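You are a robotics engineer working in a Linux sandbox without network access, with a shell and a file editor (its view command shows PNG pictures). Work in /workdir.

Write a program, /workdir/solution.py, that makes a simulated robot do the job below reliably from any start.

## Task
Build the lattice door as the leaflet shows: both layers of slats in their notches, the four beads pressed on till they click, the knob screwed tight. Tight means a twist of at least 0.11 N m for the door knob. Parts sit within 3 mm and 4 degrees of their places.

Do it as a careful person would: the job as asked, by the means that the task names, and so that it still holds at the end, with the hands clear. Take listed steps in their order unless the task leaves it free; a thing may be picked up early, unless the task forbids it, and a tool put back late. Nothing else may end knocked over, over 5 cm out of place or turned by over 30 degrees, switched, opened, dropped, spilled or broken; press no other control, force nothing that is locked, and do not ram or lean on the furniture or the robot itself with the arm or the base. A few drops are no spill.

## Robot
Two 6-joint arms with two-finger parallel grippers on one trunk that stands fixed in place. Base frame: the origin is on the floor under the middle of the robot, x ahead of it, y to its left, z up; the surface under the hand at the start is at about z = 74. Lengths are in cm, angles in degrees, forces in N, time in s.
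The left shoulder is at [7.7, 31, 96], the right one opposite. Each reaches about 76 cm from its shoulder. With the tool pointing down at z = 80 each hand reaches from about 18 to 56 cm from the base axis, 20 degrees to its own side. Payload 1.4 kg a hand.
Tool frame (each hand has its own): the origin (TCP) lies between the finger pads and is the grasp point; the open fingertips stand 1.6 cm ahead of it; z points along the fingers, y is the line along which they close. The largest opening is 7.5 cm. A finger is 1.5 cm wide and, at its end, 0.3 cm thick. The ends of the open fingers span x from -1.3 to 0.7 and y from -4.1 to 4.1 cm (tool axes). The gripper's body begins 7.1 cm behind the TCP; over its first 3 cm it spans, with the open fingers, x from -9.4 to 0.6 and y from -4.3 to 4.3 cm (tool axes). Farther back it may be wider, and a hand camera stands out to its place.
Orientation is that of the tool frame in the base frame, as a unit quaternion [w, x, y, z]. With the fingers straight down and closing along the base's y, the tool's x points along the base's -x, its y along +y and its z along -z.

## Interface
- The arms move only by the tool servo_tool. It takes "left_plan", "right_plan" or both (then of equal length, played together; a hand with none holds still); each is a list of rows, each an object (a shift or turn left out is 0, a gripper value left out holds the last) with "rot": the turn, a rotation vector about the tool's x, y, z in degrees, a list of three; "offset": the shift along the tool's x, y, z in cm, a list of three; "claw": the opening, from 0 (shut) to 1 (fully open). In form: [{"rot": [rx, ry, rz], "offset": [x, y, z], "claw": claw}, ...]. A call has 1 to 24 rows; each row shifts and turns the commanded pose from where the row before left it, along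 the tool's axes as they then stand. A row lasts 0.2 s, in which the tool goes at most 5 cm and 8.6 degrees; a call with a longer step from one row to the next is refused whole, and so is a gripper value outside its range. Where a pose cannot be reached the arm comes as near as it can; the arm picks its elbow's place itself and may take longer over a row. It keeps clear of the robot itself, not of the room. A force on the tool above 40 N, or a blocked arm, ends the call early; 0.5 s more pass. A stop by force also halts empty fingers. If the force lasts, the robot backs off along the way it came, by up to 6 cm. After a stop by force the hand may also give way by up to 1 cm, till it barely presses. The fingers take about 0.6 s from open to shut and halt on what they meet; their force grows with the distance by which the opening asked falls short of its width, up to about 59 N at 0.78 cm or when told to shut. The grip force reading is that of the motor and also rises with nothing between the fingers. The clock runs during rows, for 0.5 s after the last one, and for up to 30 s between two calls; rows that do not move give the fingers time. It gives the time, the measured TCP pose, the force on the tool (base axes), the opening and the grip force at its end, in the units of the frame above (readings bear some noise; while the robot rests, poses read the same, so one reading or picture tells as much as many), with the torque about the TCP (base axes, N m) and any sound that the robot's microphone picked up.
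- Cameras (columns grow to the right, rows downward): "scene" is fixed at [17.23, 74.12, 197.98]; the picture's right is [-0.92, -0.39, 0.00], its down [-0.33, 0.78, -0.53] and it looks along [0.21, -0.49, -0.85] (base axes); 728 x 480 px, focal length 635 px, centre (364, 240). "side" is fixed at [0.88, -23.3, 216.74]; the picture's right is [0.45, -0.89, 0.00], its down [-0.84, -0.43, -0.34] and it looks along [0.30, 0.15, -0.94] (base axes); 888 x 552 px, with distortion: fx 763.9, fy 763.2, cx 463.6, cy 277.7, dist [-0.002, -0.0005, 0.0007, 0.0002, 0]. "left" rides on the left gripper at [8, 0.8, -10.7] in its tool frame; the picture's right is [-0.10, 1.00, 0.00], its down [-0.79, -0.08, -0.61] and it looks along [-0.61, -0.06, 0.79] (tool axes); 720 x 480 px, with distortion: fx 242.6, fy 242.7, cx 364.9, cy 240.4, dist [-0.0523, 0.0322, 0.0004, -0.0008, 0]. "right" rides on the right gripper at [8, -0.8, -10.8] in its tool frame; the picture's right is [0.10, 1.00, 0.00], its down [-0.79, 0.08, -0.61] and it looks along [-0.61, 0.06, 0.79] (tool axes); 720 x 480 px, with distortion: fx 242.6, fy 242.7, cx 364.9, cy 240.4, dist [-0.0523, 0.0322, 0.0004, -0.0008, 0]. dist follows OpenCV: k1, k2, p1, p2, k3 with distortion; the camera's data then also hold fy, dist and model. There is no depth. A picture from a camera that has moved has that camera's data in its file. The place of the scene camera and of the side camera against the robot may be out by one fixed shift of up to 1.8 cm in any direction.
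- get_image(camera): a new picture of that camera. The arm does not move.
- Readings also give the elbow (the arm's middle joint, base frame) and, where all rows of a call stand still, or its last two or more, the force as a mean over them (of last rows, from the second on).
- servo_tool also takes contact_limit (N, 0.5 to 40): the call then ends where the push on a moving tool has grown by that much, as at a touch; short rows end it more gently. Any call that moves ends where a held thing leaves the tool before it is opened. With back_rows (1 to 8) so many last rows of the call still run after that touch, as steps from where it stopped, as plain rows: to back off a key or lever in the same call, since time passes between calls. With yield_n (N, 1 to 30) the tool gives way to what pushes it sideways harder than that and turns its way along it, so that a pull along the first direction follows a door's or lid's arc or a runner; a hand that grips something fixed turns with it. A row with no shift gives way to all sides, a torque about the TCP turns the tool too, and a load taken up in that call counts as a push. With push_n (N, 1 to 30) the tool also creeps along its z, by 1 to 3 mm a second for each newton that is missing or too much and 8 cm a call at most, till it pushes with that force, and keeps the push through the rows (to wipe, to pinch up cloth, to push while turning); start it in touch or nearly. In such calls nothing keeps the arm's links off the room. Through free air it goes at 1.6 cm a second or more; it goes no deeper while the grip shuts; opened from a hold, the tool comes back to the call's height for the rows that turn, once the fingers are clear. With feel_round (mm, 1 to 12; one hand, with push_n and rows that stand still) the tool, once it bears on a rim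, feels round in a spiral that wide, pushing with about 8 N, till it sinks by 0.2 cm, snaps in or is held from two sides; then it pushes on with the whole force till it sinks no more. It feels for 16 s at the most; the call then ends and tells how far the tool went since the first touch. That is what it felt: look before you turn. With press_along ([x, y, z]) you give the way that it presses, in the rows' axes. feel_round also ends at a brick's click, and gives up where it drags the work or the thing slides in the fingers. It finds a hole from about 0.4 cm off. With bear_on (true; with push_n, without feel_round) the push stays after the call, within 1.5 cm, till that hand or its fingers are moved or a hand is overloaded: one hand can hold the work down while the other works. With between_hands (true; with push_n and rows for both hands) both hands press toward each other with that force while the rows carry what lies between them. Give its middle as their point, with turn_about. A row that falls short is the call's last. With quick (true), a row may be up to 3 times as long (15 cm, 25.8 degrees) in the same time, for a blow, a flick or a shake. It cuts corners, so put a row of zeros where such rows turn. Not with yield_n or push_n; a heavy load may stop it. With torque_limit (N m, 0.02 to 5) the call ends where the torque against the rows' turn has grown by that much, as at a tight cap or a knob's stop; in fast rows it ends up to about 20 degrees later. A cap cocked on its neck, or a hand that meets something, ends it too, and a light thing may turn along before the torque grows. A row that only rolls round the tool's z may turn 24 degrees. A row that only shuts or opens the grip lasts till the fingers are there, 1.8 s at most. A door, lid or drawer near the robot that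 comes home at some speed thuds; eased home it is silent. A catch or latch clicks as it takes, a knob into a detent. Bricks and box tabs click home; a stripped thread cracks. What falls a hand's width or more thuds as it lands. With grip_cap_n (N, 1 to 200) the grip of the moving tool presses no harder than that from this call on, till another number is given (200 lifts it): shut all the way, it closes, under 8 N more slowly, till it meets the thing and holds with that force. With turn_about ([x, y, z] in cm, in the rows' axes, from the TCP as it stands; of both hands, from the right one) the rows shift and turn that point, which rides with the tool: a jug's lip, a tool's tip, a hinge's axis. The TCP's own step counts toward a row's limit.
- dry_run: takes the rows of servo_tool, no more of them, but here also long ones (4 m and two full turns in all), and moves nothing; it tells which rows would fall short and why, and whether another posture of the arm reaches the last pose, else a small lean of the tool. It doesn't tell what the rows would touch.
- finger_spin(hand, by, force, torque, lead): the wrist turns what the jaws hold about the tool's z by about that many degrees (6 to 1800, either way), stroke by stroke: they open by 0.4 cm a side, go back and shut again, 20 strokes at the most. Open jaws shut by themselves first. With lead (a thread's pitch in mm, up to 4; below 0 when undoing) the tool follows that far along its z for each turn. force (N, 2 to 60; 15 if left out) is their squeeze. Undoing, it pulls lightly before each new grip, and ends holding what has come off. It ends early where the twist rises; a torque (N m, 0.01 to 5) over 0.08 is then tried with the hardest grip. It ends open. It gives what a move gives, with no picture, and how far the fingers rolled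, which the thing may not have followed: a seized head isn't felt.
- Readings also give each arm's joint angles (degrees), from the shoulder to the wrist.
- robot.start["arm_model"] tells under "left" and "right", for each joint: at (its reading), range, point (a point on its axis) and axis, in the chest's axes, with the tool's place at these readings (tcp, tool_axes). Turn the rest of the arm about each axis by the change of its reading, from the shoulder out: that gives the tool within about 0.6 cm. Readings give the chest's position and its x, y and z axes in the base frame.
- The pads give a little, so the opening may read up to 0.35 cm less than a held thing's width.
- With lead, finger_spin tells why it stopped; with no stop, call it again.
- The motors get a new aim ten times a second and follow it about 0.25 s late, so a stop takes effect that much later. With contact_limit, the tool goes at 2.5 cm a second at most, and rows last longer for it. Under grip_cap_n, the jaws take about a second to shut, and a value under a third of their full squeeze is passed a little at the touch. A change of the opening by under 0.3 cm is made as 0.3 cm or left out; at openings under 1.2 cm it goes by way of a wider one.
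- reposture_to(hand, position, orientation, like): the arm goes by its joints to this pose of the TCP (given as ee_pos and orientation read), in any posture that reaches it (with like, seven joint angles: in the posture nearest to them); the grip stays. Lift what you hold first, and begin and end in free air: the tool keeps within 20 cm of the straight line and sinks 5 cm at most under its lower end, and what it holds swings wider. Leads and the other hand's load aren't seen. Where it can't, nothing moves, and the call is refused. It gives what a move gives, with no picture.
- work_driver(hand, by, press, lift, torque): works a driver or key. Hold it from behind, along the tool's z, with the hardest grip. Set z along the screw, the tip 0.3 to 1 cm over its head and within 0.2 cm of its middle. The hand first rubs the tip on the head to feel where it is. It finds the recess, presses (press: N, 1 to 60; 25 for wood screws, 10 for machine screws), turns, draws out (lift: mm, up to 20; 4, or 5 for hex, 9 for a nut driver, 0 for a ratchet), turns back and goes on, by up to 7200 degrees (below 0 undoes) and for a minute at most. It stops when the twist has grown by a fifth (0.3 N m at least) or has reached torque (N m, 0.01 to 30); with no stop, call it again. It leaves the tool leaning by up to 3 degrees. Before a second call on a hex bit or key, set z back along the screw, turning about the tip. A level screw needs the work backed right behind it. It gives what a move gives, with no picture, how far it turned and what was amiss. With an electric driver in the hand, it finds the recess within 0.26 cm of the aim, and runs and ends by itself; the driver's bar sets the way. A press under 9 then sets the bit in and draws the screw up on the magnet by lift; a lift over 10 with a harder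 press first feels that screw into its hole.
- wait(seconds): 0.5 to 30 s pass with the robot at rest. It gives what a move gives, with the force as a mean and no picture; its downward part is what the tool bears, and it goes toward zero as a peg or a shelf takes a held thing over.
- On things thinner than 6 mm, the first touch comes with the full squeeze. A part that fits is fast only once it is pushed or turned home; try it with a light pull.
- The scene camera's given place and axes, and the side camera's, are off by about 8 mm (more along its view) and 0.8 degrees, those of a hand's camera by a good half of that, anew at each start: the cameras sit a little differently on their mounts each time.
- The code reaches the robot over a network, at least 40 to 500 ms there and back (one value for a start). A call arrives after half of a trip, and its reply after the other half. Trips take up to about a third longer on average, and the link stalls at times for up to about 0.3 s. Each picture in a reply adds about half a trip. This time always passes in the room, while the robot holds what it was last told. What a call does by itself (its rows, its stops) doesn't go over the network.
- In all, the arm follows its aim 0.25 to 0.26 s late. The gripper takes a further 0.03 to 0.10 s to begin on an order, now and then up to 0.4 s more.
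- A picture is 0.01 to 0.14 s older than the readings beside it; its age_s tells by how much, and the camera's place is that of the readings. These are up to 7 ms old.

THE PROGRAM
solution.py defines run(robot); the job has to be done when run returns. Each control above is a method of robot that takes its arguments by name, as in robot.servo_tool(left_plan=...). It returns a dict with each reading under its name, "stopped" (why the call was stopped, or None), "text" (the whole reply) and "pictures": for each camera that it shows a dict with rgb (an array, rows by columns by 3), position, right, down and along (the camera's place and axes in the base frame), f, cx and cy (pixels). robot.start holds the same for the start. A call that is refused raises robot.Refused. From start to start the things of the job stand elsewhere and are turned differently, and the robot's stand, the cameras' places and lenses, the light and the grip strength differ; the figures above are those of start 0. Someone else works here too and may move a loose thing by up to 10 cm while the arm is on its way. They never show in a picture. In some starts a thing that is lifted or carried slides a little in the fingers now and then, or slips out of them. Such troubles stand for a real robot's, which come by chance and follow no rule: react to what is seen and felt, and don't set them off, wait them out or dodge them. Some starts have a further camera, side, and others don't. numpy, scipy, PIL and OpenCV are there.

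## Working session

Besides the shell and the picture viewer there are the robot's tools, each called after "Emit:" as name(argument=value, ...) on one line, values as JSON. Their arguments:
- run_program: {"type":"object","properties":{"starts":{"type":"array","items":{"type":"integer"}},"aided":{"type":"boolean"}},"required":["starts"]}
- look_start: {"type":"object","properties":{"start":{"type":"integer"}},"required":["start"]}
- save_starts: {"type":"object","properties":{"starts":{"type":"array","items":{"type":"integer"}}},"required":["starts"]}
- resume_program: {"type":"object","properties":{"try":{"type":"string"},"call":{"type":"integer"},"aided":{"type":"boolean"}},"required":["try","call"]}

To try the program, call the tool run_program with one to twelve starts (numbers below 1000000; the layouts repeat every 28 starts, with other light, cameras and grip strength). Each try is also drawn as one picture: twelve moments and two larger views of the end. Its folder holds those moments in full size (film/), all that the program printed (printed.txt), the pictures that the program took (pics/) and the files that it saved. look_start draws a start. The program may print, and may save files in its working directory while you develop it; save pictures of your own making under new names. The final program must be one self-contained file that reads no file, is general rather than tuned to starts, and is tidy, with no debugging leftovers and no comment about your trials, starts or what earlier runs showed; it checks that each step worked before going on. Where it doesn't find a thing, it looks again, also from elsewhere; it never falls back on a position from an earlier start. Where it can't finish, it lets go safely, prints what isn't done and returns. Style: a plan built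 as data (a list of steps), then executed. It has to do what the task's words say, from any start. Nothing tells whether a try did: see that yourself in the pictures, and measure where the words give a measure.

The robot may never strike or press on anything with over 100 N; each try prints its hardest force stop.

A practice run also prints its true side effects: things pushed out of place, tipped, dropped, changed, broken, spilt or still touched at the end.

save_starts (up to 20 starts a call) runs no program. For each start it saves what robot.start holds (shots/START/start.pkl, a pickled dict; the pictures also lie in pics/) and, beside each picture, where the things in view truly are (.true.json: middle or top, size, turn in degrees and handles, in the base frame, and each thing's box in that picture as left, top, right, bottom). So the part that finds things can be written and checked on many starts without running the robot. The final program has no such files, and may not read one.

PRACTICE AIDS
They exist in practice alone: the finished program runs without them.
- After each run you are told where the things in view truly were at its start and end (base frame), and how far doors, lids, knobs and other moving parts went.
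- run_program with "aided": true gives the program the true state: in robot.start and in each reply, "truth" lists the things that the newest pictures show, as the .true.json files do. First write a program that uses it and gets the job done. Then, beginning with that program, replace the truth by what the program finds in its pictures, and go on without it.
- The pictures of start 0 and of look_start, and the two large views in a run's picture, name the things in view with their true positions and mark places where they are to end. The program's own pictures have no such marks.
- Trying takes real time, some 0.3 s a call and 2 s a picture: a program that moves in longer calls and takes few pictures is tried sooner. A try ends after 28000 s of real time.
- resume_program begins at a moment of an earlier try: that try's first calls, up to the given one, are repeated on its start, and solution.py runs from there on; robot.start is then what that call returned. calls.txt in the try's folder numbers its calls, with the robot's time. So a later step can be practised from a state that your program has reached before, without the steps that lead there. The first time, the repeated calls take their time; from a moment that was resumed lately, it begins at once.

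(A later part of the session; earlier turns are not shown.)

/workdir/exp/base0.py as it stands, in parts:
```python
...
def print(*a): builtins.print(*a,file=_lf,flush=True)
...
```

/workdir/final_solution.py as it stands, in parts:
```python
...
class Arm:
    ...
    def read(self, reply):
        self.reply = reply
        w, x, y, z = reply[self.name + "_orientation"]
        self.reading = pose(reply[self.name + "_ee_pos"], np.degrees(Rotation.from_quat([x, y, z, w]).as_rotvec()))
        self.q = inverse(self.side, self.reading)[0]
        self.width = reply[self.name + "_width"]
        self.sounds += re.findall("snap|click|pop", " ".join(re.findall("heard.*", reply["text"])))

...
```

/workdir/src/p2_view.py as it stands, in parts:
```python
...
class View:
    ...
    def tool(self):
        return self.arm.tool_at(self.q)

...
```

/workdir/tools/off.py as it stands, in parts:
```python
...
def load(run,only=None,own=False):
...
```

Emit:
run_program(starts=[336,337,338,339,340,341,342,343,344,345,346,347])

```text
start 336: the program ran to its end; ended at 1865 s after 1043 calls; force stops 1, the hardest at 40 N; side effects: none; picture: runs/053_start336/film.png
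truly, at the start (base frame, cm): door frame middle [55.7, -5.8, 75.8], turned -94.0 degrees; long slat middle [52.1, 13.9, 74.4], turned 4.0 degrees; medium slat middle [46.2, 19.7, 74.4], turned -3.0 degrees; medium slat middle [54.2, 26.1, 74.4], turned 1.0 degrees; short slat middle [38.6, 36.2, 74.4], turned 56.0 degrees; short slat middle [77.7, 22.3, 74.4], turned -75.0 degrees; long slat middle [55.8, -25.9, 74.4], turned -2.0 degrees; medium slat middle [56.7, -32.9, 74.4], turned 6.0 degrees; medium slat middle [33.5, -17.5, 74.4], turned 82.0 degrees; short slat middle [42.7, -38.3, 74.4], turned -175.0 degrees; short slat middle [62.7, -38.4, 74.4], turned 6.0 degrees; long bead middle [60.0, 48.4, 74.5], turned -10.0 degrees; short bead middle [53.7, 31.4, 74.5], turned 88.0 degrees; long bead middle [53.0, -43.0, 74.5], turned 0.0 degrees; short bead middle [44.6, -52.4, 74.5], turned -54.0 degrees; door knob middle [36.7, 0.8, 75.2], turned -67.0 degrees
truly, at the end (base frame, cm): door frame middle [44.9, -4.3, 75.8], turned -95.0 degrees; long slat middle [44.9, -4.0, 75.2], turned -50.0 degrees; medium slat middle [41.8, -6.6, 75.2], turned -50.0 degrees; medium slat middle [47.9, -1.4, 75.2], turned -50.0 degrees; short slat middle [51.0, 1.2, 75.2], turned -50.0 degrees; short slat middle [39.7, 2.1, 76.1], turned 40.0 degrees; long slat middle [44.8, -4.0, 76.1], turned 40.0 degrees; medium slat middle [47.5, -7.1, 76.1], turned 40.0 degrees; medium slat middle [42.3, -1.0, 76.1], turned -140.0 degrees; short slat middle [38.8, -9.1, 75.2], turned 130.0 degrees; short slat middle [50.0, -10.1, 76.1], turned 40.0 degrees; long bead middle [34.9, -3.1, 77.1], turned -95.0 degrees; short bead middle [45.8, 6.0, 77.1], turned 85.0 degrees; long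 bead middle [54.9, -4.9, 77.1], turned 85.0 degrees; short bead middle [44.0, -14.0, 77.1], turned -95.0 degrees; door knob middle [46.0, 8.7, 78.3], turned 52.0 degrees
lay one lower long slat: the long slat has slid in the fingers
lay one lower medium slat: the medium slat has slid in the fingers
lay one lower short slat: the short slat has slid in the fingers
lay one upper short slat: the short slat is not where it was
lay one upper short slat: stopped in row 5 (left hand): the force on the tool passed its limit at 40 N (the readings are from after the stop); the commanded pose is now the measured one
The lattice door is built.

start 337: the program ran to its end; ended at 1374 s after 782 calls; force stops 0; side effects: none; picture: runs/053_start337/film.png
truly, at the start (base frame, cm): door frame middle [52.2, 2.6, 75.8], turned -89.0 degrees; long slat middle [48.0, 19.5, 74.4], turned 0.0 degrees; medium slat middle [49.0, 23.9, 74.4], turned 4.0 degrees; medium slat middle [48.7, 28.6, 74.4], turned -3.0 degrees; short slat middle [35.1, 36.6, 74.4], turned 89.0 degrees; short slat middle [66.7, 33.4, 74.4], turned -9.0 degrees; long slat middle [46.8, -17.9, 74.4], turned -14.0 degrees; medium slat middle [32.6, 0.6, 74.4], turned -86.0 degrees; medium slat middle [49.0, -27.1, 74.4], turned 12.0 degrees; short slat middle [36.4, -33.2, 74.4], turned 3.0 degrees; short slat middle [56.2, -33.4, 74.4], turned -1.0 degrees; long bead middle [51.0, 38.8, 74.5], turned 3.0 degrees; short bead middle [49.8, 51.7, 74.5], turned 53.0 degrees; long bead middle [48.0, -38.0, 74.5], turned 0.0 degrees; short bead middle [42.6, -45.2, 74.5], turned 94.0 degrees; door knob middle [36.6, 47.4, 75.2], turned -115.0 degrees
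truly, at the end (base frame, cm): door frame middle [42.3, 1.8, 75.8], turned -88.0 degrees; long slat middle [42.3, 2.2, 75.2], turned -43.0 degrees; medium slat middle [39.3, 4.9, 76.1], turned 47.0 degrees; medium slat middle [45.0, 5.1, 75.2], turned -43.0 degrees; short slat middle [47.7, 8.1, 75.2], turned -43.0 degrees; short slat middle [36.4, 7.6, 76.1], turned 47.0 degrees; long slat middle [42.2, 2.2, 76.1], turned 47.0 degrees; medium slat middle [45.2, -0.5, 76.1], turned -133.0 degrees; medium slat middle [39.5, -0.7, 75.2], turned -43.0 degrees; short slat middle [36.8, -3.6, 75.2], turned -43.0 degrees; short slat middle [48.1, -3.2, 76.1], turned 47.0 degrees; long bead middle [52.2, 2.5, 77.1], turned -88.0 degrees; short bead middle [41.9, 12.1, 77.1], turned 92.0 degrees; long bead middle [32.3, 1.8, 77.1], turned 92.0 degrees; short bead middle [42.6, -7.8, 77.1], turned 92.0 degrees; door knob middle [41.8, 14.9, 78.3], turned 162.0 degrees
lay one lower short slat: the short slat has slid in the fingers
press on one long bead: stopped in row 6 (right hand): the held thing left the tool; the commanded pose is now the measured one
The lattice door is built.

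start 338: the program ran to its end; ended at 1964 s after 918 calls; force stops 0; side effects: none; picture: runs/053_start338/film.png
truly, at the start (base frame, cm): door frame middle [51.7, 1.9, 75.8], turned 91.0 degrees; long slat middle [36.3, 32.4, 74.4], turned 82.0 degrees; medium slat middle [52.3, 20.9, 74.4], turned 3.0 degrees; medium slat middle [66.4, 25.4, 74.4], turned 179.0 degrees; short slat middle [48.6, 56.3, 74.4], turned -149.0 degrees; short slat middle [49.8, 31.9, 74.4], turned -15.0 degrees; long slat middle [51.8, -17.2, 74.4], turned 2.0 degrees; medium slat middle [46.7, -23.4, 74.4], turned 3.0 degrees; medium slat middle [55.9, -28.6, 74.4], turned 0.0 degrees; short slat middle [54.6, -33.3, 74.4], turned 1.0 degrees; short slat middle [44.6, -45.4, 74.4], turned -152.0 degrees; long bead middle [53.2, 37.2, 74.5], turned 1.0 degrees; short bead middle [62.6, 42.9, 74.5], turned -84.0 degrees; long bead middle [56.4, -37.5, 74.5], turned 0.0 degrees; short bead middle [63.4, -47.9, 74.5], turned -50.0 degrees; door knob middle [43.8, 43.2, 75.2], turned 126.0 degrees
truly, at the end (base frame, cm): door frame middle [43.9, 1.5, 75.8], turned 92.0 degrees; long slat middle [43.9, 1.1, 75.2], turned -43.0 degrees; medium slat middle [46.6, 4.1, 75.2], turned -43.0 degrees; medium slat middle [40.9, 3.8, 76.1], turned -133.0 degrees; short slat middle [49.3, 7.0, 75.2], turned 137.0 degrees; short slat middle [38.0, 6.5, 76.1], turned 47.0 degrees; long slat middle [43.9, 1.1, 76.1], turned 47.0 degrees; medium slat middle [41.2, -1.8, 75.2], turned -43.0 degrees; medium slat middle [46.9, -1.6, 76.1], turned 47.0 degrees; short slat middle [49.8, -4.4, 76.1], turned 47.0 degrees; short slat middle [38.4, -4.7, 75.2], turned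 137.0 degrees; long bead middle [53.9, 1.5, 77.1], turned -88.0 degrees; short bead middle [43.5, 11.1, 77.1], turned -88.0 degrees; long bead middle [33.9, 0.7, 77.1], turned 92.0 degrees; short bead middle [44.3, -8.9, 77.1], turned -88.0 degrees; door knob middle [44.4, -11.7, 78.3], turned -36.0 degrees
press on one short bead: the short bead does not find its pins
The lattice door is built.

start 339: the program ran to its end; ended at 1729 s after 950 calls; force stops 0; side effects: none; picture: runs/053_start339/film.png
truly, at the start (base frame, cm): door frame middle [45.2, 2.6, 75.8], turned 3.0 degrees; long slat middle [42.2, 23.0, 74.4], turned -6.0 degrees; medium slat middle [37.7, 29.6, 74.4], turned 2.0 degrees; medium slat middle [44.6, 34.6, 74.4], turned -3.0 degrees; short slat middle [39.3, 55.2, 74.4], turned 73.0 degrees; short slat middle [59.6, 39.6, 74.4], turned -72.0 degrees; long slat middle [48.4, -21.7, 74.4], turned 10.0 degrees; medium slat middle [32.9, -30.3, 74.4], turned -170.0 degrees; medium slat middle [24.8, 4.5, 74.4], turned 102.0 degrees; short slat middle [25.8, -15.2, 74.4], turned -84.0 degrees; short slat middle [59.8, -30.1, 74.4], turned -24.0 degrees; long bead middle [36.1, 45.3, 74.5], turned -1.0 degrees; short bead middle [55.5, 51.3, 74.5], turned 101.0 degrees; long bead middle [43.3, -48.5, 74.5], turned -5.0 degrees; short bead middle [47.6, -38.1, 74.5], turned -78.0 degrees; door knob middle [27.8, 39.0, 75.2], turned 53.0 degrees
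truly, at the end (base frame, cm): door frame middle [41.9, 2.2, 75.8], turned 4.0 degrees; long slat middle [41.5, 2.2, 76.1], turned -41.0 degrees; medium slat middle [38.5, 4.8, 75.2], turned 49.0 degrees; medium slat middle [44.1, 5.2, 76.1], turned -41.0 degrees; short slat middle [36.3, -3.8, 76.1], turned -41.0 degrees; short slat middle [46.8, 8.3, 76.1], turned -41.0 degrees; long slat middle [41.5, 2.2, 75.2], turned 49.0 degrees; medium slat middle [38.9, -0.8, 76.1], turned 139.0 degrees; medium slat middle [44.5, -0.4, 75.2], turned 49.0 degrees; short slat middle [35.5, 7.4, 75.2], turned 49.0 degrees; short slat middle [47.6, -3.0, 75.2], turned 49.0 degrees; long bead middle [40.8, 12.2, 77.1], turned 4.0 degrees; short bead middle [51.5, 3.0, 77.1], turned 4.0 degrees; long bead middle [42.3, -7.8, 77.1], turned 4.0 degrees; short bead middle [31.6, 1.5, 77.1], turned 4.0 degrees; door knob middle [28.8, 1.3, 78.3], turned -17.0 degrees
bring the frame within reach: the fingers missed the medium slat
lay one upper medium slat: the medium slat has slid in the fingers
press on one short bead: stopped in row 9 (left hand): the held thing left the tool; the commanded pose is now the measured one
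press on one short bead: the short bead does not click
The lattice door is built.

start 340: the program ran to its end; ended at 1428 s after 755 calls; force stops 0; side effects: none; picture: runs/053_start340/film.png
truly, at the start (base frame, cm): door frame middle [47.3, 0.1, 75.8], turned -85.0 degrees; long slat middle [42.5, 18.3, 74.4], turned 0.0 degrees; medium slat middle [41.8, 23.5, 74.4], turned 2.0 degrees; medium slat middle [49.6, 32.7, 74.4], turned 0.0 degrees; short slat middle [25.5, 30.9, 74.4], turned -100.0 degrees; short slat middle [46.2, 52.3, 74.4], turned -166.0 degrees; long slat middle [43.3, -19.5, 74.4], turned -5.0 degrees; medium slat middle [54.3, -26.9, 74.4], turned -3.0 degrees; medium slat middle [24.2, -26.7, 74.4], turned 89.0 degrees; short slat middle [34.3, -30.2, 74.4], turned 17.0 degrees; short slat middle [62.0, -37.0, 74.4], turned -163.0 degrees; long bead middle [32.9, 44.6, 74.5], turned -86.0 degrees; short bead middle [52.2, 42.7, 74.5], turned -85.0 degrees; long bead middle [49.1, -52.9, 74.5], turned -30.0 degrees; short bead middle [39.4, -38.5, 74.5], turned -97.0 degrees; door knob middle [61.5, 20.9, 75.2], turned -38.0 degrees
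truly, at the end (base frame, cm): door frame middle [42.0, -0.5, 75.8], turned -83.0 degrees; long slat middle [41.9, -0.2, 75.2], turned -38.0 degrees; medium slat middle [38.8, 2.3, 76.1], turned -128.0 degrees; medium slat middle [44.4, 3.0, 75.2], turned -38.0 degrees; short slat middle [35.6, 4.7, 76.1], turned 52.0 degrees; short slat middle [46.8, 6.2, 75.2], turned 142.0 degrees; long slat middle [41.9, -0.1, 76.1], turned 52.0 degrees; medium slat middle [39.5, -3.3, 75.2], turned -38.0 degrees; medium slat middle [45.1, -2.6, 76.1], turned -128.0 degrees; short slat middle [37.0, -6.4, 75.2], turned -38.0 degrees; short slat middle [48.2, -5.1, 76.1], turned -128.0 degrees; long bead middle [51.9, 1.1, 77.1], turned 97.0 degrees; short bead middle [40.7, 9.7, 77.1], turned -83.0 degrees; long bead middle [32.0, -1.4, 77.1], turned 97.0 degrees; short bead middle [43.2, -10.1, 77.1], turned -83.0 degrees; door knob middle [40.4, 12.5, 78.3], turned -68.0 degrees
lay one upper medium slat: the upper medium slat does not lie in its notches
The lattice door is built.

start 341: the program ran to its end; ended at 1659 s after 766 calls; force stops 0; side effects: none; picture: runs/053_start341/film.png
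truly, at the start (base frame, cm): door frame middle [50.8, -16.0, 75.8], turned -84.0 degrees; long slat middle [47.3, 4.7, 74.4], turned -5.0 degrees; medium slat middle [56.6, 9.8, 74.4], turned -2.0 degrees; medium slat middle [47.2, 13.8, 74.4], turned 1.0 degrees; short slat middle [34.7, 23.5, 74.4], turned -149.0 degrees; short slat middle [57.0, 18.6, 74.4], turned 1.0 degrees; long slat middle [47.6, -35.3, 74.4], turned 0.0 degrees; medium slat middle [46.0, -39.0, 74.4], turned 0.0 degrees; medium slat middle [51.4, -42.6, 74.4], turned 2.0 degrees; short slat middle [39.3, -47.9, 74.4], turned 9.0 degrees; short slat middle [53.9, -47.1, 74.4], turned -5.0 degrees; long bead middle [53.6, 41.5, 74.5], turned -2.0 degrees; short bead middle [63.1, 29.2, 74.5], turned 131.0 degrees; long bead middle [49.8, -53.5, 74.5], turned 3.0 degrees; short bead middle [60.2, -61.5, 74.5], turned -111.0 degrees; door knob middle [32.0, 35.6, 75.2], turned 7.0 degrees
truly, at the end (base frame, cm): door frame middle [42.1, -15.7, 75.8], turned -84.0 degrees; long slat middle [42.0, -15.4, 76.1], turned 51.0 degrees; medium slat middle [39.5, -18.5, 75.2], turned -39.0 degrees; medium slat middle [44.5, -12.3, 75.2], turned -39.0 degrees; short slat middle [35.8, -10.4, 76.1], turned -128.0 degrees; short slat middle [47.1, -9.2, 75.2], turned -39.0 degrees; long slat middle [42.0, -15.4, 75.2], turned -39.0 degrees; medium slat middle [38.9, -12.9, 76.1], turned 51.0 degrees; medium slat middle [45.1, -17.9, 76.1], turned 51.0 degrees; short slat middle [37.0, -21.7, 75.2], turned -39.0 degrees; short slat middle [48.3, -20.5, 76.1], turned 51.0 degrees; long bead middle [32.1, -16.5, 77.1], turned -84.0 degrees; short bead middle [40.9, -5.5, 77.1], turned 96.0 degrees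; long bead middle [52.0, -14.3, 77.1], turned 96.0 degrees; short bead middle [43.2, -25.3, 77.1], turned -84.0 degrees; door knob middle [40.6, -2.7, 78.3], turned -41.0 degrees
lay one upper medium slat: the medium slat has slid in the fingers
press on one long bead: the long bead has slid in the fingers
The lattice door is built.

start 342: the program ran to its end; ended at 2167 s after 987 calls; force stops 0; side effects: none; picture: runs/053_start342/film.png
truly, at the start (base frame, cm): door frame middle [54.1, -10.5, 75.8], turned -90.0 degrees; long slat middle [37.1, 40.9, 74.4], turned 87.0 degrees; medium slat middle [73.4, 20.4, 74.4], turned 97.0 degrees; medium slat middle [44.1, 18.3, 74.4], turned -1.0 degrees; short slat middle [47.8, 42.8, 74.4], turned 27.0 degrees; short slat middle [63.4, 23.6, 74.4], turned -7.0 degrees; long slat middle [57.1, -29.3, 74.4], turned 0.0 degrees; medium slat middle [50.5, -33.7, 74.4], turned -4.0 degrees; medium slat middle [54.9, -40.4, 74.4], turned -2.0 degrees; short slat middle [34.1, -25.3, 74.4], turned 79.0 degrees; short slat middle [53.7, -49.6, 74.4], turned 63.0 degrees; long bead middle [53.0, 28.0, 74.5], turned 0.0 degrees; short bead middle [63.4, 34.6, 74.5], turned -86.0 degrees; long bead middle [40.1, -55.1, 74.5], turned 61.0 degrees; short bead middle [67.6, -55.1, 74.5], turned -117.0 degrees; door knob middle [46.2, 9.8, 75.2], turned 100.0 degrees
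truly, at the end (base frame, cm): door frame middle [43.5, -9.8, 75.8], turned -90.0 degrees; long slat middle [43.5, -9.5, 75.2], turned -45.0 degrees; medium slat middle [40.7, -6.6, 76.1], turned 45.0 degrees; medium slat middle [46.5, -6.7, 75.2], turned -45.0 degrees; short slat middle [37.9, -3.8, 76.1], turned 45.0 degrees; short slat middle [49.3, -3.9, 75.2], turned -46.0 degrees; long slat middle [43.5, -9.5, 76.1], turned 45.0 degrees; medium slat middle [40.7, -12.3, 75.2], turned -45.0 degrees; medium slat middle [46.3, -12.3, 76.1], turned 45.0 degrees; short slat middle [37.8, -15.1, 75.2], turned -45.0 degrees; short slat middle [49.1, -15.2, 76.1], turned -135.0 degrees; long bead middle [33.5, -9.5, 77.1], turned -90.0 degrees; short bead middle [43.6, 0.5, 77.1], turned -90.0 degrees; long bead middle [53.5, -9.6, 77.1], turned -90.0 degrees; short bead middle [43.5, -19.5, 77.1], turned -90.0 degrees; door knob middle [43.6, 3.3, 78.3], turned -87.0 degrees
press on one long bead: the long bead does not click
press on one long bead: the long bead does not click
The lattice door is built.

start 343: the program ran to its end; ended at 1319 s after 752 calls; force stops 0; side effects: none; picture: runs/053_start343/film.png
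truly, at the start (base frame, cm): door frame middle [52.3, -6.2, 75.8], turned -91.0 degrees; long slat middle [44.4, 12.7, 74.4], turned 0.0 degrees; medium slat middle [42.3, 39.0, 74.4], turned -8.0 degrees; medium slat middle [48.9, 22.8, 74.4], turned -10.0 degrees; short slat middle [32.4, 26.4, 74.4], turned 105.0 degrees; short slat middle [46.9, 32.2, 74.4], turned -166.0 degrees; long slat middle [47.1, -24.5, 74.4], turned -1.0 degrees; medium slat middle [46.0, -29.0, 74.4], turned 0.0 degrees; medium slat middle [48.8, -33.1, 74.4], turned 4.0 degrees; short slat middle [38.7, -37.6, 74.4], turned -3.0 degrees; short slat middle [29.6, -27.2, 74.4], turned 92.0 degrees; long bead middle [73.7, 24.8, 74.5], turned 170.0 degrees; short bead middle [48.5, 48.2, 74.5], turned -119.0 degrees; long bead middle [53.0, -44.5, 74.5], turned 179.0 degrees; short bead middle [55.3, -55.2, 74.5], turned -56.0 degrees; door knob middle [33.1, 49.9, 75.2], turned -42.0 degrees
truly, at the end (base frame, cm): door frame middle [42.8, -5.3, 75.8], turned -92.0 degrees; long slat middle [42.8, -4.9, 75.2], turned -47.0 degrees; medium slat middle [40.1, -2.0, 76.1], turned 43.0 degrees; medium slat middle [45.8, -2.2, 75.2], turned -47.0 degrees; short slat middle [37.3, 0.9, 76.1], turned -137.0 degrees; short slat middle [48.7, 0.5, 75.2], turned 132.0 degrees; long slat middle [42.8, -4.9, 76.1], turned 43.0 degrees; medium slat middle [39.9, -7.6, 75.2], turned -47.0 degrees; medium slat middle [45.5, -7.9, 76.1], turned 43.0 degrees; short slat middle [36.9, -10.3, 75.2], turned -47.0 degrees; short slat middle [48.2, -10.8, 76.1], turned 43.0 degrees; long bead middle [32.8, -4.5, 77.1], turned 88.0 degrees; short bead middle [43.2, 5.1, 77.1], turned -92.0 degrees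; long bead middle [52.8, -5.3, 77.1], turned -92.0 degrees; short bead middle [42.4, -14.9, 77.1], turned -92.0 degrees; door knob middle [43.3, 7.9, 78.3], turned 15.0 degrees
press on one long bead: the long bead has slid in the fingers
press on one short bead: the short bead has slid in the fingers
The lattice door is built.

start 344: the program ran to its end; ended at 1859 s after 902 calls; force stops 0; side effects: none; picture: runs/053_start344/film.png
truly, at the start (base frame, cm): door frame middle [54.2, -4.4, 75.8], turned -89.0 degrees; long slat middle [56.0, 15.2, 74.4], turned -1.0 degrees; medium slat middle [50.0, 19.7, 74.4], turned 2.0 degrees; medium slat middle [54.0, 23.5, 74.4], turned 0.0 degrees; short slat middle [36.7, 27.9, 74.4], turned -94.0 degrees; short slat middle [73.7, 24.8, 74.4], turned 31.0 degrees; long slat middle [54.0, -22.4, 74.4], turned -2.0 degrees; medium slat middle [50.1, -28.9, 74.4], turned -4.0 degrees; medium slat middle [43.7, -33.7, 74.4], turned -3.0 degrees; short slat middle [46.5, -41.0, 74.4], turned 3.0 degrees; short slat middle [67.2, -38.5, 74.4], turned -18.0 degrees; long bead middle [53.0, 33.0, 74.5], turned 0.0 degrees; short bead middle [42.6, 45.9, 74.5], turned -81.0 degrees; long bead middle [49.4, -47.4, 74.5], turned -173.0 degrees; short bead middle [50.3, -60.1, 74.5], turned -58.0 degrees; door knob middle [56.2, 37.5, 75.2], turned -61.0 degrees
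truly, at the end (base frame, cm): door frame middle [44.3, -4.1, 75.8], turned -89.0 degrees; long slat middle [44.3, -3.8, 75.2], turned -44.0 degrees; medium slat middle [41.4, -1.1, 76.1], turned 46.0 degrees; medium slat middle [47.0, -0.9, 75.2], turned -44.0 degrees; short slat middle [49.9, 2.0, 75.2], turned 136.0 degrees; short slat middle [38.5, 1.7, 76.1], turned 46.0 degrees; long slat middle [44.3, -3.8, 76.1], turned 46.0 degrees; medium slat middle [47.2, -6.6, 76.1], turned 46.0 degrees; medium slat middle [41.6, -6.6, 75.2], turned -44.0 degrees; short slat middle [38.7, -9.5, 75.2], turned -44.0 degrees; short slat middle [50.1, -9.3, 76.1], turned 46.0 degrees; long bead middle [54.3, -3.6, 77.1], turned -89.0 degrees; short bead middle [44.1, 6.2, 77.1], turned -89.0 degrees; long bead middle [34.3, -3.9, 77.1], turned -89.0 degrees; short bead middle [44.5, -13.7, 77.1], turned -89.0 degrees; door knob middle [44.0, 9.0, 78.3], turned -79.0 degrees
lay one upper long slat: the long slat has slid in the fingers
lay one upper medium slat: stopped in row 6 (left hand): the held thing left the tool; the commanded pose is now the measured one
lay one upper short slat: the short slat is not where it was
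The lattice door is built.

start 345: the program ran to its end; ended at 1458 s after 783 calls; force stops 0; side effects: none; picture: runs/053_start345/film.png
truly, at the start (base frame, cm): door frame middle [44.7, -4.6, 75.8], turned 88.0 degrees; long slat middle [47.3, 14.1, 74.4], turned 1.0 degrees; medium slat middle [39.3, 18.7, 74.4], turned 4.0 degrees; medium slat middle [44.6, 25.3, 74.4], turned -169.0 degrees; short slat middle [44.6, 50.3, 74.4], turned -46.0 degrees; short slat middle [46.4, 36.9, 74.4], turned -173.0 degrees; long slat middle [54.7, -24.4, 74.4], turned -2.0 degrees; medium slat middle [37.7, -31.4, 74.4], turned -178.0 degrees; medium slat middle [45.3, -41.9, 74.4], turned -173.0 degrees; short slat middle [27.5, -39.9, 74.4], turned 32.0 degrees; short slat middle [62.7, -34.8, 74.4], turned -156.0 degrees; long bead middle [43.4, 31.5, 74.5], turned 1.0 degrees; short bead middle [67.5, 31.6, 74.5], turned -105.0 degrees; long bead middle [60.7, -50.0, 74.5], turned 15.0 degrees; short bead middle [36.2, -52.3, 74.5], turned -71.0 degrees; door knob middle [28.1, 45.0, 75.2], turned 78.0 degrees
truly, at the end (base frame, cm): door frame middle [41.6, -4.1, 75.8], turned 88.0 degrees; long slat middle [41.6, -4.5, 75.2], turned -47.0 degrees; medium slat middle [38.9, -1.6, 76.1], turned 43.0 degrees; medium slat middle [44.6, -1.7, 75.2], turned 133.0 degrees; short slat middle [36.2, 1.4, 76.1], turned 43.0 degrees; short slat middle [47.5, 1.0, 75.2], turned 132.0 degrees; long slat middle [41.6, -4.5, 76.1], turned 43.0 degrees; medium slat middle [38.7, -7.2, 75.2], turned 133.0 degrees; medium slat middle [44.3, -7.5, 76.1], turned -137.0 degrees; short slat middle [35.7, -9.9, 75.2], turned -47.0 degrees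; short slat middle [47.1, -10.4, 76.1], turned -137.0 degrees; long bead middle [31.6, -4.1, 77.1], turned -93.0 degrees; short bead middle [42.0, 5.5, 77.1], turned -92.0 degrees; long bead middle [51.6, -4.9, 77.1], turned 88.0 degrees; short bead middle [41.2, -14.5, 77.1], turned -92.0 degrees; door knob middle [41.1, -17.2, 78.3], turned -167.0 degrees
lay one upper short slat: the fingers missed the short slat
press on one long bead: the long bead has slid in the fingers
The lattice door is built.

start 346: the program ran to its end; ended at 1634 s after 861 calls; force stops 0; side effects: none; picture: runs/053_start346/film.png
truly, at the start (base frame, cm): door frame middle [42.0, -3.1, 75.8], turned 90.0 degrees; long slat middle [39.9, 15.5, 74.4], turned -2.0 degrees; medium slat middle [43.6, 21.8, 74.4], turned -6.0 degrees; medium slat middle [53.6, 49.0, 74.4], turned -172.0 degrees; short slat middle [26.6, 30.0, 74.4], turned 112.0 degrees; short slat middle [53.2, 27.5, 74.4], turned 6.0 degrees; long slat middle [46.8, -22.4, 74.4], turned -4.0 degrees; medium slat middle [37.9, -27.5, 74.4], turned -1.0 degrees; medium slat middle [44.0, -33.5, 74.4], turned 0.0 degrees; short slat middle [42.9, -38.7, 74.4], turned 171.0 degrees; short slat middle [72.1, -28.4, 74.4], turned -84.0 degrees; long bead middle [46.6, 32.2, 74.5], turned 2.0 degrees; short bead middle [48.6, 38.6, 74.5], turned -86.0 degrees; long bead middle [42.6, -43.7, 74.5], turned -2.0 degrees; short bead middle [44.3, -55.2, 74.5], turned 70.0 degrees; door knob middle [36.5, 47.8, 75.2], turned 114.0 degrees
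truly, at the end (base frame, cm): door frame middle [41.8, -3.1, 75.8], turned 90.0 degrees; long slat middle [41.8, -3.4, 75.2], turned -45.0 degrees; medium slat middle [44.6, -0.6, 75.2], turned -45.0 degrees; medium slat middle [38.9, -0.6, 76.1], turned -135.0 degrees; short slat middle [36.1, 2.2, 76.1], turned -135.0 degrees; short slat middle [47.4, 2.3, 75.2], turned -45.0 degrees; long slat middle [41.8, -3.4, 76.1], turned 45.0 degrees; medium slat middle [39.0, -6.3, 75.2], turned -44.0 degrees; medium slat middle [44.7, -6.3, 76.1], turned 46.0 degrees; short slat middle [36.1, -9.1, 75.2], turned 135.0 degrees; short slat middle [47.5, -9.1, 76.1], turned 46.0 degrees; long bead middle [31.8, -3.5, 77.1], turned -90.0 degrees; short bead middle [41.8, 6.6, 77.1], turned -90.0 degrees; long bead middle [51.8, -3.3, 77.1], turned 91.0 degrees; short bead middle [41.9, -13.4, 77.1], turned 90.0 degrees; door knob middle [41.9, -16.2, 78.3], turned 91.0 degrees
lay one lower short slat: the short slat has slid in the fingers
press on one short bead: the short bead does not click
The lattice door is built.

start 347: the program ran to its end; ended at 1398 s after 753 calls; force stops 0; side effects: none; picture: runs/053_start347/film.png
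truly, at the start (base frame, cm): door frame middle [39.3, -6.1, 75.8], turned -90.0 degrees; long slat middle [44.7, 14.5, 74.4], turned -3.0 degrees; medium slat middle [41.0, 19.0, 74.4], turned 0.0 degrees; medium slat middle [46.1, 23.3, 74.4], turned -6.0 degrees; short slat middle [41.2, 28.5, 74.4], turned 7.0 degrees; short slat middle [47.2, 47.7, 74.4], turned 138.0 degrees; long slat middle [43.7, -24.5, 74.4], turned 0.0 degrees; medium slat middle [38.3, -28.9, 74.4], turned -5.0 degrees; medium slat middle [34.3, -35.7, 74.4], turned -3.0 degrees; short slat middle [56.9, -37.2, 74.4], turned -69.0 degrees; short slat middle [44.4, -59.5, 74.4], turned 177.0 degrees; long bead middle [43.0, 33.0, 74.5], turned 0.0 degrees; short bead middle [50.4, 38.3, 74.5], turned -94.0 degrees; long bead middle [40.6, -42.3, 74.5], turned -4.0 degrees; short bead middle [45.8, -47.8, 74.5], turned -90.0 degrees; door knob middle [34.1, 45.9, 75.2], turned -40.0 degrees
truly, at the end (base frame, cm): door frame middle [38.9, -6.2, 75.8], turned -89.0 degrees; long slat middle [38.9, -5.8, 75.2], turned -44.0 degrees; medium slat middle [36.1, -3.0, 76.1], turned -134.0 degrees; medium slat middle [41.7, -2.9, 75.2], turned -44.0 degrees; short slat middle [44.5, -0.1, 75.2], turned -44.0 degrees; short slat middle [33.1, -0.3, 76.1], turned -134.0 degrees; long slat middle [38.9, -5.9, 76.1], turned 46.0 degrees; medium slat middle [41.8, -8.6, 76.1], turned 46.0 degrees; medium slat middle [36.1, -8.7, 75.2], turned -44.0 degrees; short slat middle [33.4, -11.6, 75.2], turned 136.0 degrees; short slat middle [44.7, -11.4, 76.1], turned -134.0 degrees; long bead middle [28.9, -6.0, 77.1], turned -89.0 degrees; short bead middle [38.8, 4.2, 77.1], turned -89.0 degrees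; long bead middle [48.9, -5.7, 77.1], turned 91.0 degrees; short bead middle [39.1, -15.8, 77.1], turned -89.0 degrees; door knob middle [38.7, 7.0, 78.3], turned -78.0 degrees
lay one lower short slat: the lower short slat does not lie in its notches
lay one upper long slat: the fingers do not come down beside the long slat
The lattice door is built.
```

```bash
cd /workdir; cat tools/tr.py; grep -n -E "TROUBLE|STOPPED|=====|RAKE|HEARD" runs/053_start336/log.txt | cut -c1-170 | sed -n 1,70p
```

```text
import sys,re
run,pat=sys.argv[1:3]
L=open(f'/workdir/runs/{run}/log.txt').read().split('\n')
for i,l in enumerate(L):
    if 'Trouble:' in l and re.search(pat,l):
        j=max(k for k in range(i) if L[k].startswith('====='))
        print('\n'.join(x[:170] for x in L[j:i+1] if not re.match(r'(left|right) t |view |outlook|\s|TROUBLE',x)));print()
176:===== lower long slat [0. 0.] long slat [52.03 14.  ] 0.86 left [ 7.41  0.    1.72 -0.   10.   -0.  ]
188:TROUBLE lay one lower long slat nch, place))
255:===== lower long slat [0. 0.] long slat [59.63 40.15] 1.07 left [ 7.41  0.    1.72 -0.   10.   -0.  ]
299:===== lower medium slat [-2.83  2.83] medium slat [54.27 25.93] 1.38 left [ 3.51  0.    1.72 -0.   15.   -0.  ]
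341:===== lower medium slat [ 2.83 -2.83] medium slat [46.36 19.74] 1.17 left [ 3.41  0.    1.72 -0.   10.   -0.  ]
351:TROUBLE lay one lower medium slat h, place))
416:===== lower medium slat [ 2.83 -2.83] medium slat [47.12 19.8 ] 1.16 left [ 3.41  0.    1.72 -0.   10.   -0.  ]
459:===== lower short slat [-5.66  5.66] short slat [38.6  36.23] 2.20 left [ 0.41  0.    1.72 -0.   20.   -0.  ]
498:TROUBLE lay one lower short slat 
564:===== lower short slat [-5.66  5.66] short slat [39.78 25.29] 2.17 left [ 0.41  0.    1.72 -0.   20.   -0.  ]
606:===== lower short slat [ 5.66 -5.66] short slat [ 42.78 -38.25] 0.67 right [-0.59  0.    1.72 -0.   10.   -0.  ]
648:===== upper long slat [0. 0.] long slat [ 55.84 -25.95] 0.71 right [ 7.41  0.    1.72 -0.   10.   -0.  ]
690:===== upper medium slat [-2.83 -2.83] medium slat [44.68 54.95] 1.08 left [ 3.41  0.    1.72 -0.   10.   -0.  ]
732:===== upper medium slat [2.83 2.83] medium slat [ 56.78 -33.01] 1.06 right [ 3.41  0.    1.72 -0.   10.   -0.  ]
776:===== upper short slat [-5.66 -5.66] short slat [77.83 22.12]
777:RAKE left Kind(name='short slat', size=(12.6, 1.8, 0.9)) 43.48 [77.65 27.42 75.09] [ 0.79 -0.03 -0.62] [-8.84 -5.94  0.  ]
782:TROUBLE lay one upper short slat bench, place))
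835:===== upper short slat [-5.66 -5.66] short slat [77.9  22.28]
836:RAKE left Kind(name='short slat', size=(12.6, 1.8, 0.9)) 43.35 [77.57 27.61 75.09] [ 0.79 -0.03 -0.62] [-8.68 -6.17  0.  ]
842:STOPPED 507 stopped in row 5 (left hand): the force on the tool passed its limit at 40 N (the readings are from after the stop); the commanded pose is now the measure
844:TROUBLE lay one upper short slat ch.arm, pose(apply(change, tip) - tip) @ touch.tool, touch.shift, down * (unit(touch.shift) - (0, 0, 1)))
892:===== upper short slat [-5.66 -5.66] short slat [77.9  22.38]
893:RAKE left Kind(name='short slat', size=(12.6, 1.8, 0.9)) 43.50 [77.72 27.68 75.09] [ 0.79 -0.03 -0.62] [-8.84 -5.94  0.  ]
899:===== upper short slat [-5.66 -5.66] short slat [78.98 22.51]
900:RAKE left Kind(name='short slat', size=(12.6, 0.9, 1.8)) 59.87 [78.77 22.94 75.89] [ 0.83 -0.08 -0.56] [-3.76 -1.02  0.  ]
905:===== upper short slat [-5.66 -5.66] short slat [78.25 22.26]
906:RAKE left Kind(name='short slat', size=(12.6, 1.8, 0.9)) 44.46 [78.07 27.56 75.09] [ 0.79 -0.03 -0.62] [-8.84 -5.94  0.  ]
951:===== upper short slat [-5.66 -5.66] short slat [77.94 22.32]
952:RAKE left Kind(name='short slat', size=(12.6, 1.8, 0.9)) 43.52 [77.75 27.62 75.09] [ 0.79 -0.03 -0.62] [-8.84 -5.94  0.  ]
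998:===== upper short slat [-5.66 -5.66] short slat [71.69 17.73]
999:RAKE left Kind(name='short slat', size=(12.6, 1.8, 0.9)) 37.58 [71.67 23.57 75.39] [ 0.58 -0.06 -0.81] [-8.42 -7.84  0.  ]
1045:===== upper short slat [-5.66 -5.66] short slat [66.12 11.25] 5.84 left [ 1.57  0.    1.72 -0.   40.   -0.  ] SPOT short slat [39.5 25. ] 112.50
1062:===== upper short slat [-5.66 -5.66] short slat [39.5 25. ] 0.73 left [-0.59  0.    1.72 -0.   10.   -0.  ]
1104:===== upper short slat [5.66 5.66] short slat [ 62.74 -38.29] 3.04 right [ 0.51  0.    1.72 -0.   25.   -0.  ]
1147:===== long bead [ 0. 10.] long bead [ 53.24 -42.95] 2.72 right [ 4.61  0.    1.72 -0.   25.   -0.  ]
1189:HEARD 737 heard: snap
1196:===== long bead [ -0. -10.] long bead [60.53 48.38] 1.77 left [ 4.51  0.    1.72 -0.   20.   -0.  ]
1239:HEARD 770 heard: snap
1246:===== short bead [-10.   0.] short bead [53.93 31.35] 0.93 left [ 1.86  0.    1.72 -0.   10.   -0.  ]
1286:HEARD 801 heard: snap
1293:===== short bead [10. -0.] short bead [ 44.77 -52.42] 0.73 right [ 1.86  0.    1.72 -0.   10.   -0.  ]
1333:HEARD 832 heard: snap
1341:===== knob [-12.8   0. ] lying knob [ 36.91 -30.11] 5.56 right [  0.72   0.     1.8    3.14  -0.   179.97] SPOT lying knob [ 42. -45.] 67.50
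1356:===== knob [-12.8   0. ] lying knob [ 42. -45.] 36.79 right [ 1.24 -0.    1.59 -0.   42.   -0.  ] SPOT knob [ 34.5 -22.5] 112.50
1371:===== knob [-12.8   0. ] knob [ 34.5 -22.5] 5.23 left [ 0.59 -0.    2.92 -0.   30.   -0.  ] SPOT knob [39.5 30. ] -112.50
1388:===== knob [-12.8   0. ] knob [39.5 30. ] 0.97 left [ 0.25 -0.    3.15 -0.    0.   -0.  ]
```

```bash
cd /workdir; f=runs/053_start336/log.txt; (sed -n 776,781p $f; sed -n 835,843p $f; sed -n 892,916p $f; sed -n 951,964p $f;  sed -n 998,1010p $f) | cut -c1-200
```

```text
===== upper short slat [-5.66 -5.66] short slat [77.83 22.12]
RAKE left Kind(name='short slat', size=(12.6, 1.8, 0.9)) 43.48 [77.65 27.42 75.09] [ 0.79 -0.03 -0.62] [-8.84 -5.94  0.  ]
right t 839 at [ 28.1  -44.92  94.79] lag [ 0.1   0.07 -0.2 ] [ 0.03 -0.42  0.32] w 2.89 
left t 844 at [77.82 27.48 81.75] lag [ 0.18  0.06 -0.33] [-0.05  0.09  0.36] w 0.00 
view 126 left
bar fit [0.24, -0.01] [-0.   -0.15  0.    0.    0.    0.8 ]
===== upper short slat [-5.66 -5.66] short slat [77.9  22.28]
RAKE left Kind(name='short slat', size=(12.6, 1.8, 0.9)) 43.35 [77.57 27.61 75.09] [ 0.79 -0.03 -0.62] [-8.68 -6.17  0.  ]
right t 894 at [ 28.12 -44.92  94.84] lag [ 0.12  0.09 -0.16] [-0.25 -0.01 -0.03] w 7.51 
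left t 899 at [77.41 27.32 81.45] lag [-0.15 -0.29 -0.64] [-0.53  0.13 -0.05] w 0.00 
view 139 left
bar fit [1.0, 0.82] [ 0.38 -1.26  0.    0.    0.   -0.69]
left t 900 at [79.5  28.02 78.55] lag [ 0.7  -0.3   2.02] [ 2.77 -1.07 -0.09] w 0.00 
STOPPED 507 stopped in row 5 (left hand): the force on the tool passed its limit at 40 N (the readings are from after the stop); the commanded pose is now the measured one
left t 902 at [80.46 28.15 78.78] lag [ 1.55 -0.17  3.82] [ 6.79 -1.98 -0.5 ] w 0.00 stops so far: 1, the hardest at 40 N | stopped in row 5 (left hand): the force on the tool passed its limit at 40 N
===== upper short slat [-5.66 -5.66] short slat [77.9  22.38]
RAKE left Kind(name='short slat', size=(12.6, 1.8, 0.9)) 43.50 [77.72 27.68 75.09] [ 0.79 -0.03 -0.62] [-8.84 -5.94  0.  ]
right t 952 at [ 28.35 -44.77  95.04] lag [0.35 0.24 0.05] [-0.36  0.01 -0.03] w 7.51 stops so far: 1, the hardest at 40 N
left t 957 at [77.39 27.22 81.18] lag [-0.3  -0.47 -0.93] [-1.13  0.5  -0.13] w 0.00 stops so far: 1, the hardest at 40 N
view 152 left
bar fit [0.25, 0.84] [-0.16 -1.08  0.    0.    0.    0.2 ]
costs [ 3.33 53.7 ]
===== upper short slat [-5.66 -5.66] short slat [78.98 22.51]
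RAKE left Kind(name='short slat', size=(12.6, 0.9, 1.8)) 59.87 [78.77 22.94 75.89] [ 0.83 -0.08 -0.56] [-3.76 -1.02  0.  ]
left t 960 at [78.98 23.39 83.58] lag [0.18 0.46 0.69] [ 0.79 -0.25  0.38] w 0.00 stops so far: 1, the hardest at 40 N
view 153 left
bar fit [0.8, 0.69] [-0.05  0.77  0.    0.    0.   -0.2 ]
costs [ 3.33 53.62]
===== upper short slat [-5.66 -5.66] short slat [78.25 22.26]
RAKE left Kind(name='short slat', size=(12.6, 1.8, 0.9)) 44.46 [78.07 27.56 75.09] [ 0.79 -0.03 -0.62] [-8.84 -5.94  0.  ]
left t 966 at [77.89 27.56 82.74] lag [-0.19  0.    0.66] [ 0.82  0.15 -0.08] w 0.00 stops so far: 1, the hardest at 40 N
view 154 left
bar fit [0.99, 0.9] [ 0.37 -0.44  0.    0.    0.    0.13]
left t 968 at [79.34 28.13 78.56] lag [0.89 0.1  2.03] [ 2.62 -0.82  0.04] w 0.00 stops so far: 1, the hardest at 40 N
left t 970 at [78.78 28.12 76.1 ] lag [0.37 0.09 1.04] [ 1.18 -0.41  0.  ] w 0.00 stops so far: 1, the hardest at 40 N
left t 975 at [70.48 22.76 75.29] lag [1.84 0.95 2.12] [ 3.72 -3.07 -0.8 ] w 0.00 stops so far: 1, the hardest at 40 N
left t 976 at [69.99 22.49 75.27] lag [1.75 0.95 2.08] [ 3.54 -3.01 -0.74] w 0.00 stops so far: 1, the hardest at 40 N
left t 978 at [70.61 22.85 75.76] lag [0.2  0.09 0.51] [ 0.65 -0.14  0.03] w 0.00 stops so far: 1, the hardest at 40 N
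left t 980 at [70.44 22.87 82.65] lag [ 0.04  0.11 -0.04] [ 0.33 -0.12 -0.03] w 0.00 stops so far: 1, the hardest at 40 N
left t 984 at [28.08 45.05 94.84] lag [ 0.07  0.06 -0.16] [ 0.14 -0.32 -0.01] w 7.48 stops so far: 1, the hardest at 40 N
===== upper short slat [-5.66 -5.66] short slat [77.94 22.32]
RAKE left Kind(name='short slat', size=(12.6, 1.8, 0.9)) 43.52 [77.75 27.62 75.09] [ 0.79 -0.03 -0.62] [-8.84 -5.94  0.  ]
right t 1026 at [ 28.17 -45.04  94.79] lag [ 0.16 -0.05 -0.2 ] [-0.41 -0.21 -0.  ] w 7.51 stops so far: 1, the hardest at 40 N
left t 1030 at [77.36 27.61 81.45] lag [-0.37 -0.01 -0.65] [-0.87  0.34 -0.11] w 0.00 stops so far: 1, the hardest at 40 N
view 167 left
bar fit [0.91, 0.67] [-0.15 -0.42  0.    0.    0.   -0.06]
left t 1032 at [78.29 27.77 76.84] lag [0.08 0.19 0.26] [ 0.2  -0.15 -0.02] w 0.00 stops so far: 1, the hardest at 40 N
left t 1034 at [78.5  27.62 75.65] lag [0.27 0.04 0.57] [ 0.62 -0.29  0.02] w 0.00 stops so far: 1, the hardest at 40 N
left t 1039 at [70.37 21.86 75.85] lag [1.89 0.5  2.69] [ 4.68 -2.43 -0.85] w 0.00 stops so far: 1, the hardest at 40 N
left t 1040 at [69.9  21.59 75.84] lag [1.82 0.5  2.66] [ 4.7  -2.23 -0.77] w 0.00 stops so far: 1, the hardest at 40 N
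left t 1042 at [70.51 21.8  76.46] lag [ 0.18 -0.07  0.64] [ 0.77 -0.14 -0.06] w 0.00 stops so far: 1, the hardest at 40 N
left t 1044 at [70.29 21.85 82.7 ] lag [-0.03 -0.01  0.01] [ 0.28  0.   -0.12] w 0.00 stops so far: 1, the hardest at 40 N
left t 1048 at [27.91 44.94 94.93] lag [-0.09 -0.05 -0.07] [ 0.45 -0.15 -0.27] w 7.45 stops so far: 1, the hardest at 40 N
view 168 left
===== upper short slat [-5.66 -5.66] short slat [71.69 17.73]
RAKE left Kind(name='short slat', size=(12.6, 1.8, 0.9)) 37.58 [71.67 23.57 75.39] [ 0.58 -0.06 -0.81] [-8.42 -7.84  0.  ]
right t 1090 at [ 27.76 -44.77  94.76] lag [-0.23  0.24 -0.24] [-0.38 -0.1   0.11] w 7.51 stops so far: 1, the hardest at 40 N
left t 1095 at [71.88 23.39 82.68] lag [ 0.2  -0.18  0.3 ] [0.62 0.3  0.36] w 0.00 stops so far: 1, the hardest at 40 N
view 180 left
bar fit [0.78, 0.65] [ 0.03 -0.05  0.    0.    0.    0.08]
left t 1096 at [71.81 23.52 77.32] lag [ 0.11 -0.1   0.43] [0.51 0.22 0.31] w 0.00 stops so far: 1, the hardest at 40 N
left t 1098 at [71.93 23.67 75.99] lag [0.22 0.05 0.61] [ 0.51 -0.05  0.06] w 0.00 stops so far: 1, the hardest at 40 N
left t 1103 at [64.82 16.65 75.73] lag [1.85 0.39 1.78] [ 3.97 -0.83 -1.02] w 0.00 stops so far: 1, the hardest at 40 N
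left t 1105 at [63.85 15.63 75.73] lag [1.94 0.32 1.75] [ 3.88 -0.79 -1.02] w 0.00 stops so far: 1, the hardest at 40 N
left t 1106 at [64.53 15.86 75.85] lag [ 0.3  -0.12  0.13] [ 0.34  0.03 -0.01] w 0.00 stops so far: 1, the hardest at 40 N
left t 1108 at [64.3  15.95 82.17] lag [ 0.09 -0.03 -0.53] [-0.39 -0.09  0.01] w 0.00 stops so far: 1, the hardest at 40 N
left t 1113 at [28.57 44.74 95.14] lag [ 0.58 -0.28  0.14] [ 0.21 -0.07 -0.37] w 7.45 stops so far: 1, the hardest at 40 N
```

```bash
cd /workdir; ls runs/053_start336/film; cat > exp/s6.py <<'E'
exec(open('/workdir/tools/off.py').read())
arms,views=load('/workdir/runs/053_start336',only=[126,139,152,167],own=True)
for v in views: print(v.number,v.tool.round(2),v.q.round(0))
ims=[v.rgb[...,::-1] for v in views]
cv2.imwrite('/workdir/v/a.png',np.vstack([np.hstack(ims[:2]),np.hstack(ims[2:])]))
E
python3 exp/s6.py
```

```text
00_0s.png
01_51s.png
02_108s.png
03_181s.png
04_283s.png
05_442s.png
06_611s.png
07_799s.png
08_1004s.png
09_1238s.png
10_1527s.png
11_1865s.png
126 [[-0.2  -0.58  0.79 77.82]
 [-0.96  0.29 -0.03 27.48]
 [-0.21 -0.76 -0.62 81.75]
 [ 0.    0.    0.    1.  ]] [-2. 75. 40.  9. 86. 70.]
139 [[-0.19 -0.59  0.78 77.41]
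 [-0.96  0.28 -0.03 27.32]
 [-0.2  -0.76 -0.62 81.45]
 [ 0.    0.    0.    1.  ]] [-2. 74. 43.  7. 87. 71.]
152 [[-0.2  -0.6   0.77 77.39]
 [-0.96  0.28 -0.03 27.22]
 [-0.2  -0.75 -0.63 81.18]
 [ 0.    0.    0.    1.  ]] [-2. 75. 42.  9. 87. 71.]
167 [[-0.19 -0.6   0.78 77.36]
 [-0.96  0.28 -0.03 27.61]
 [-0.2  -0.75 -0.63 81.45]
 [ 0.    0.    0.    1.  ]] [-2. 74. 42.  8. 86. 71.]
```

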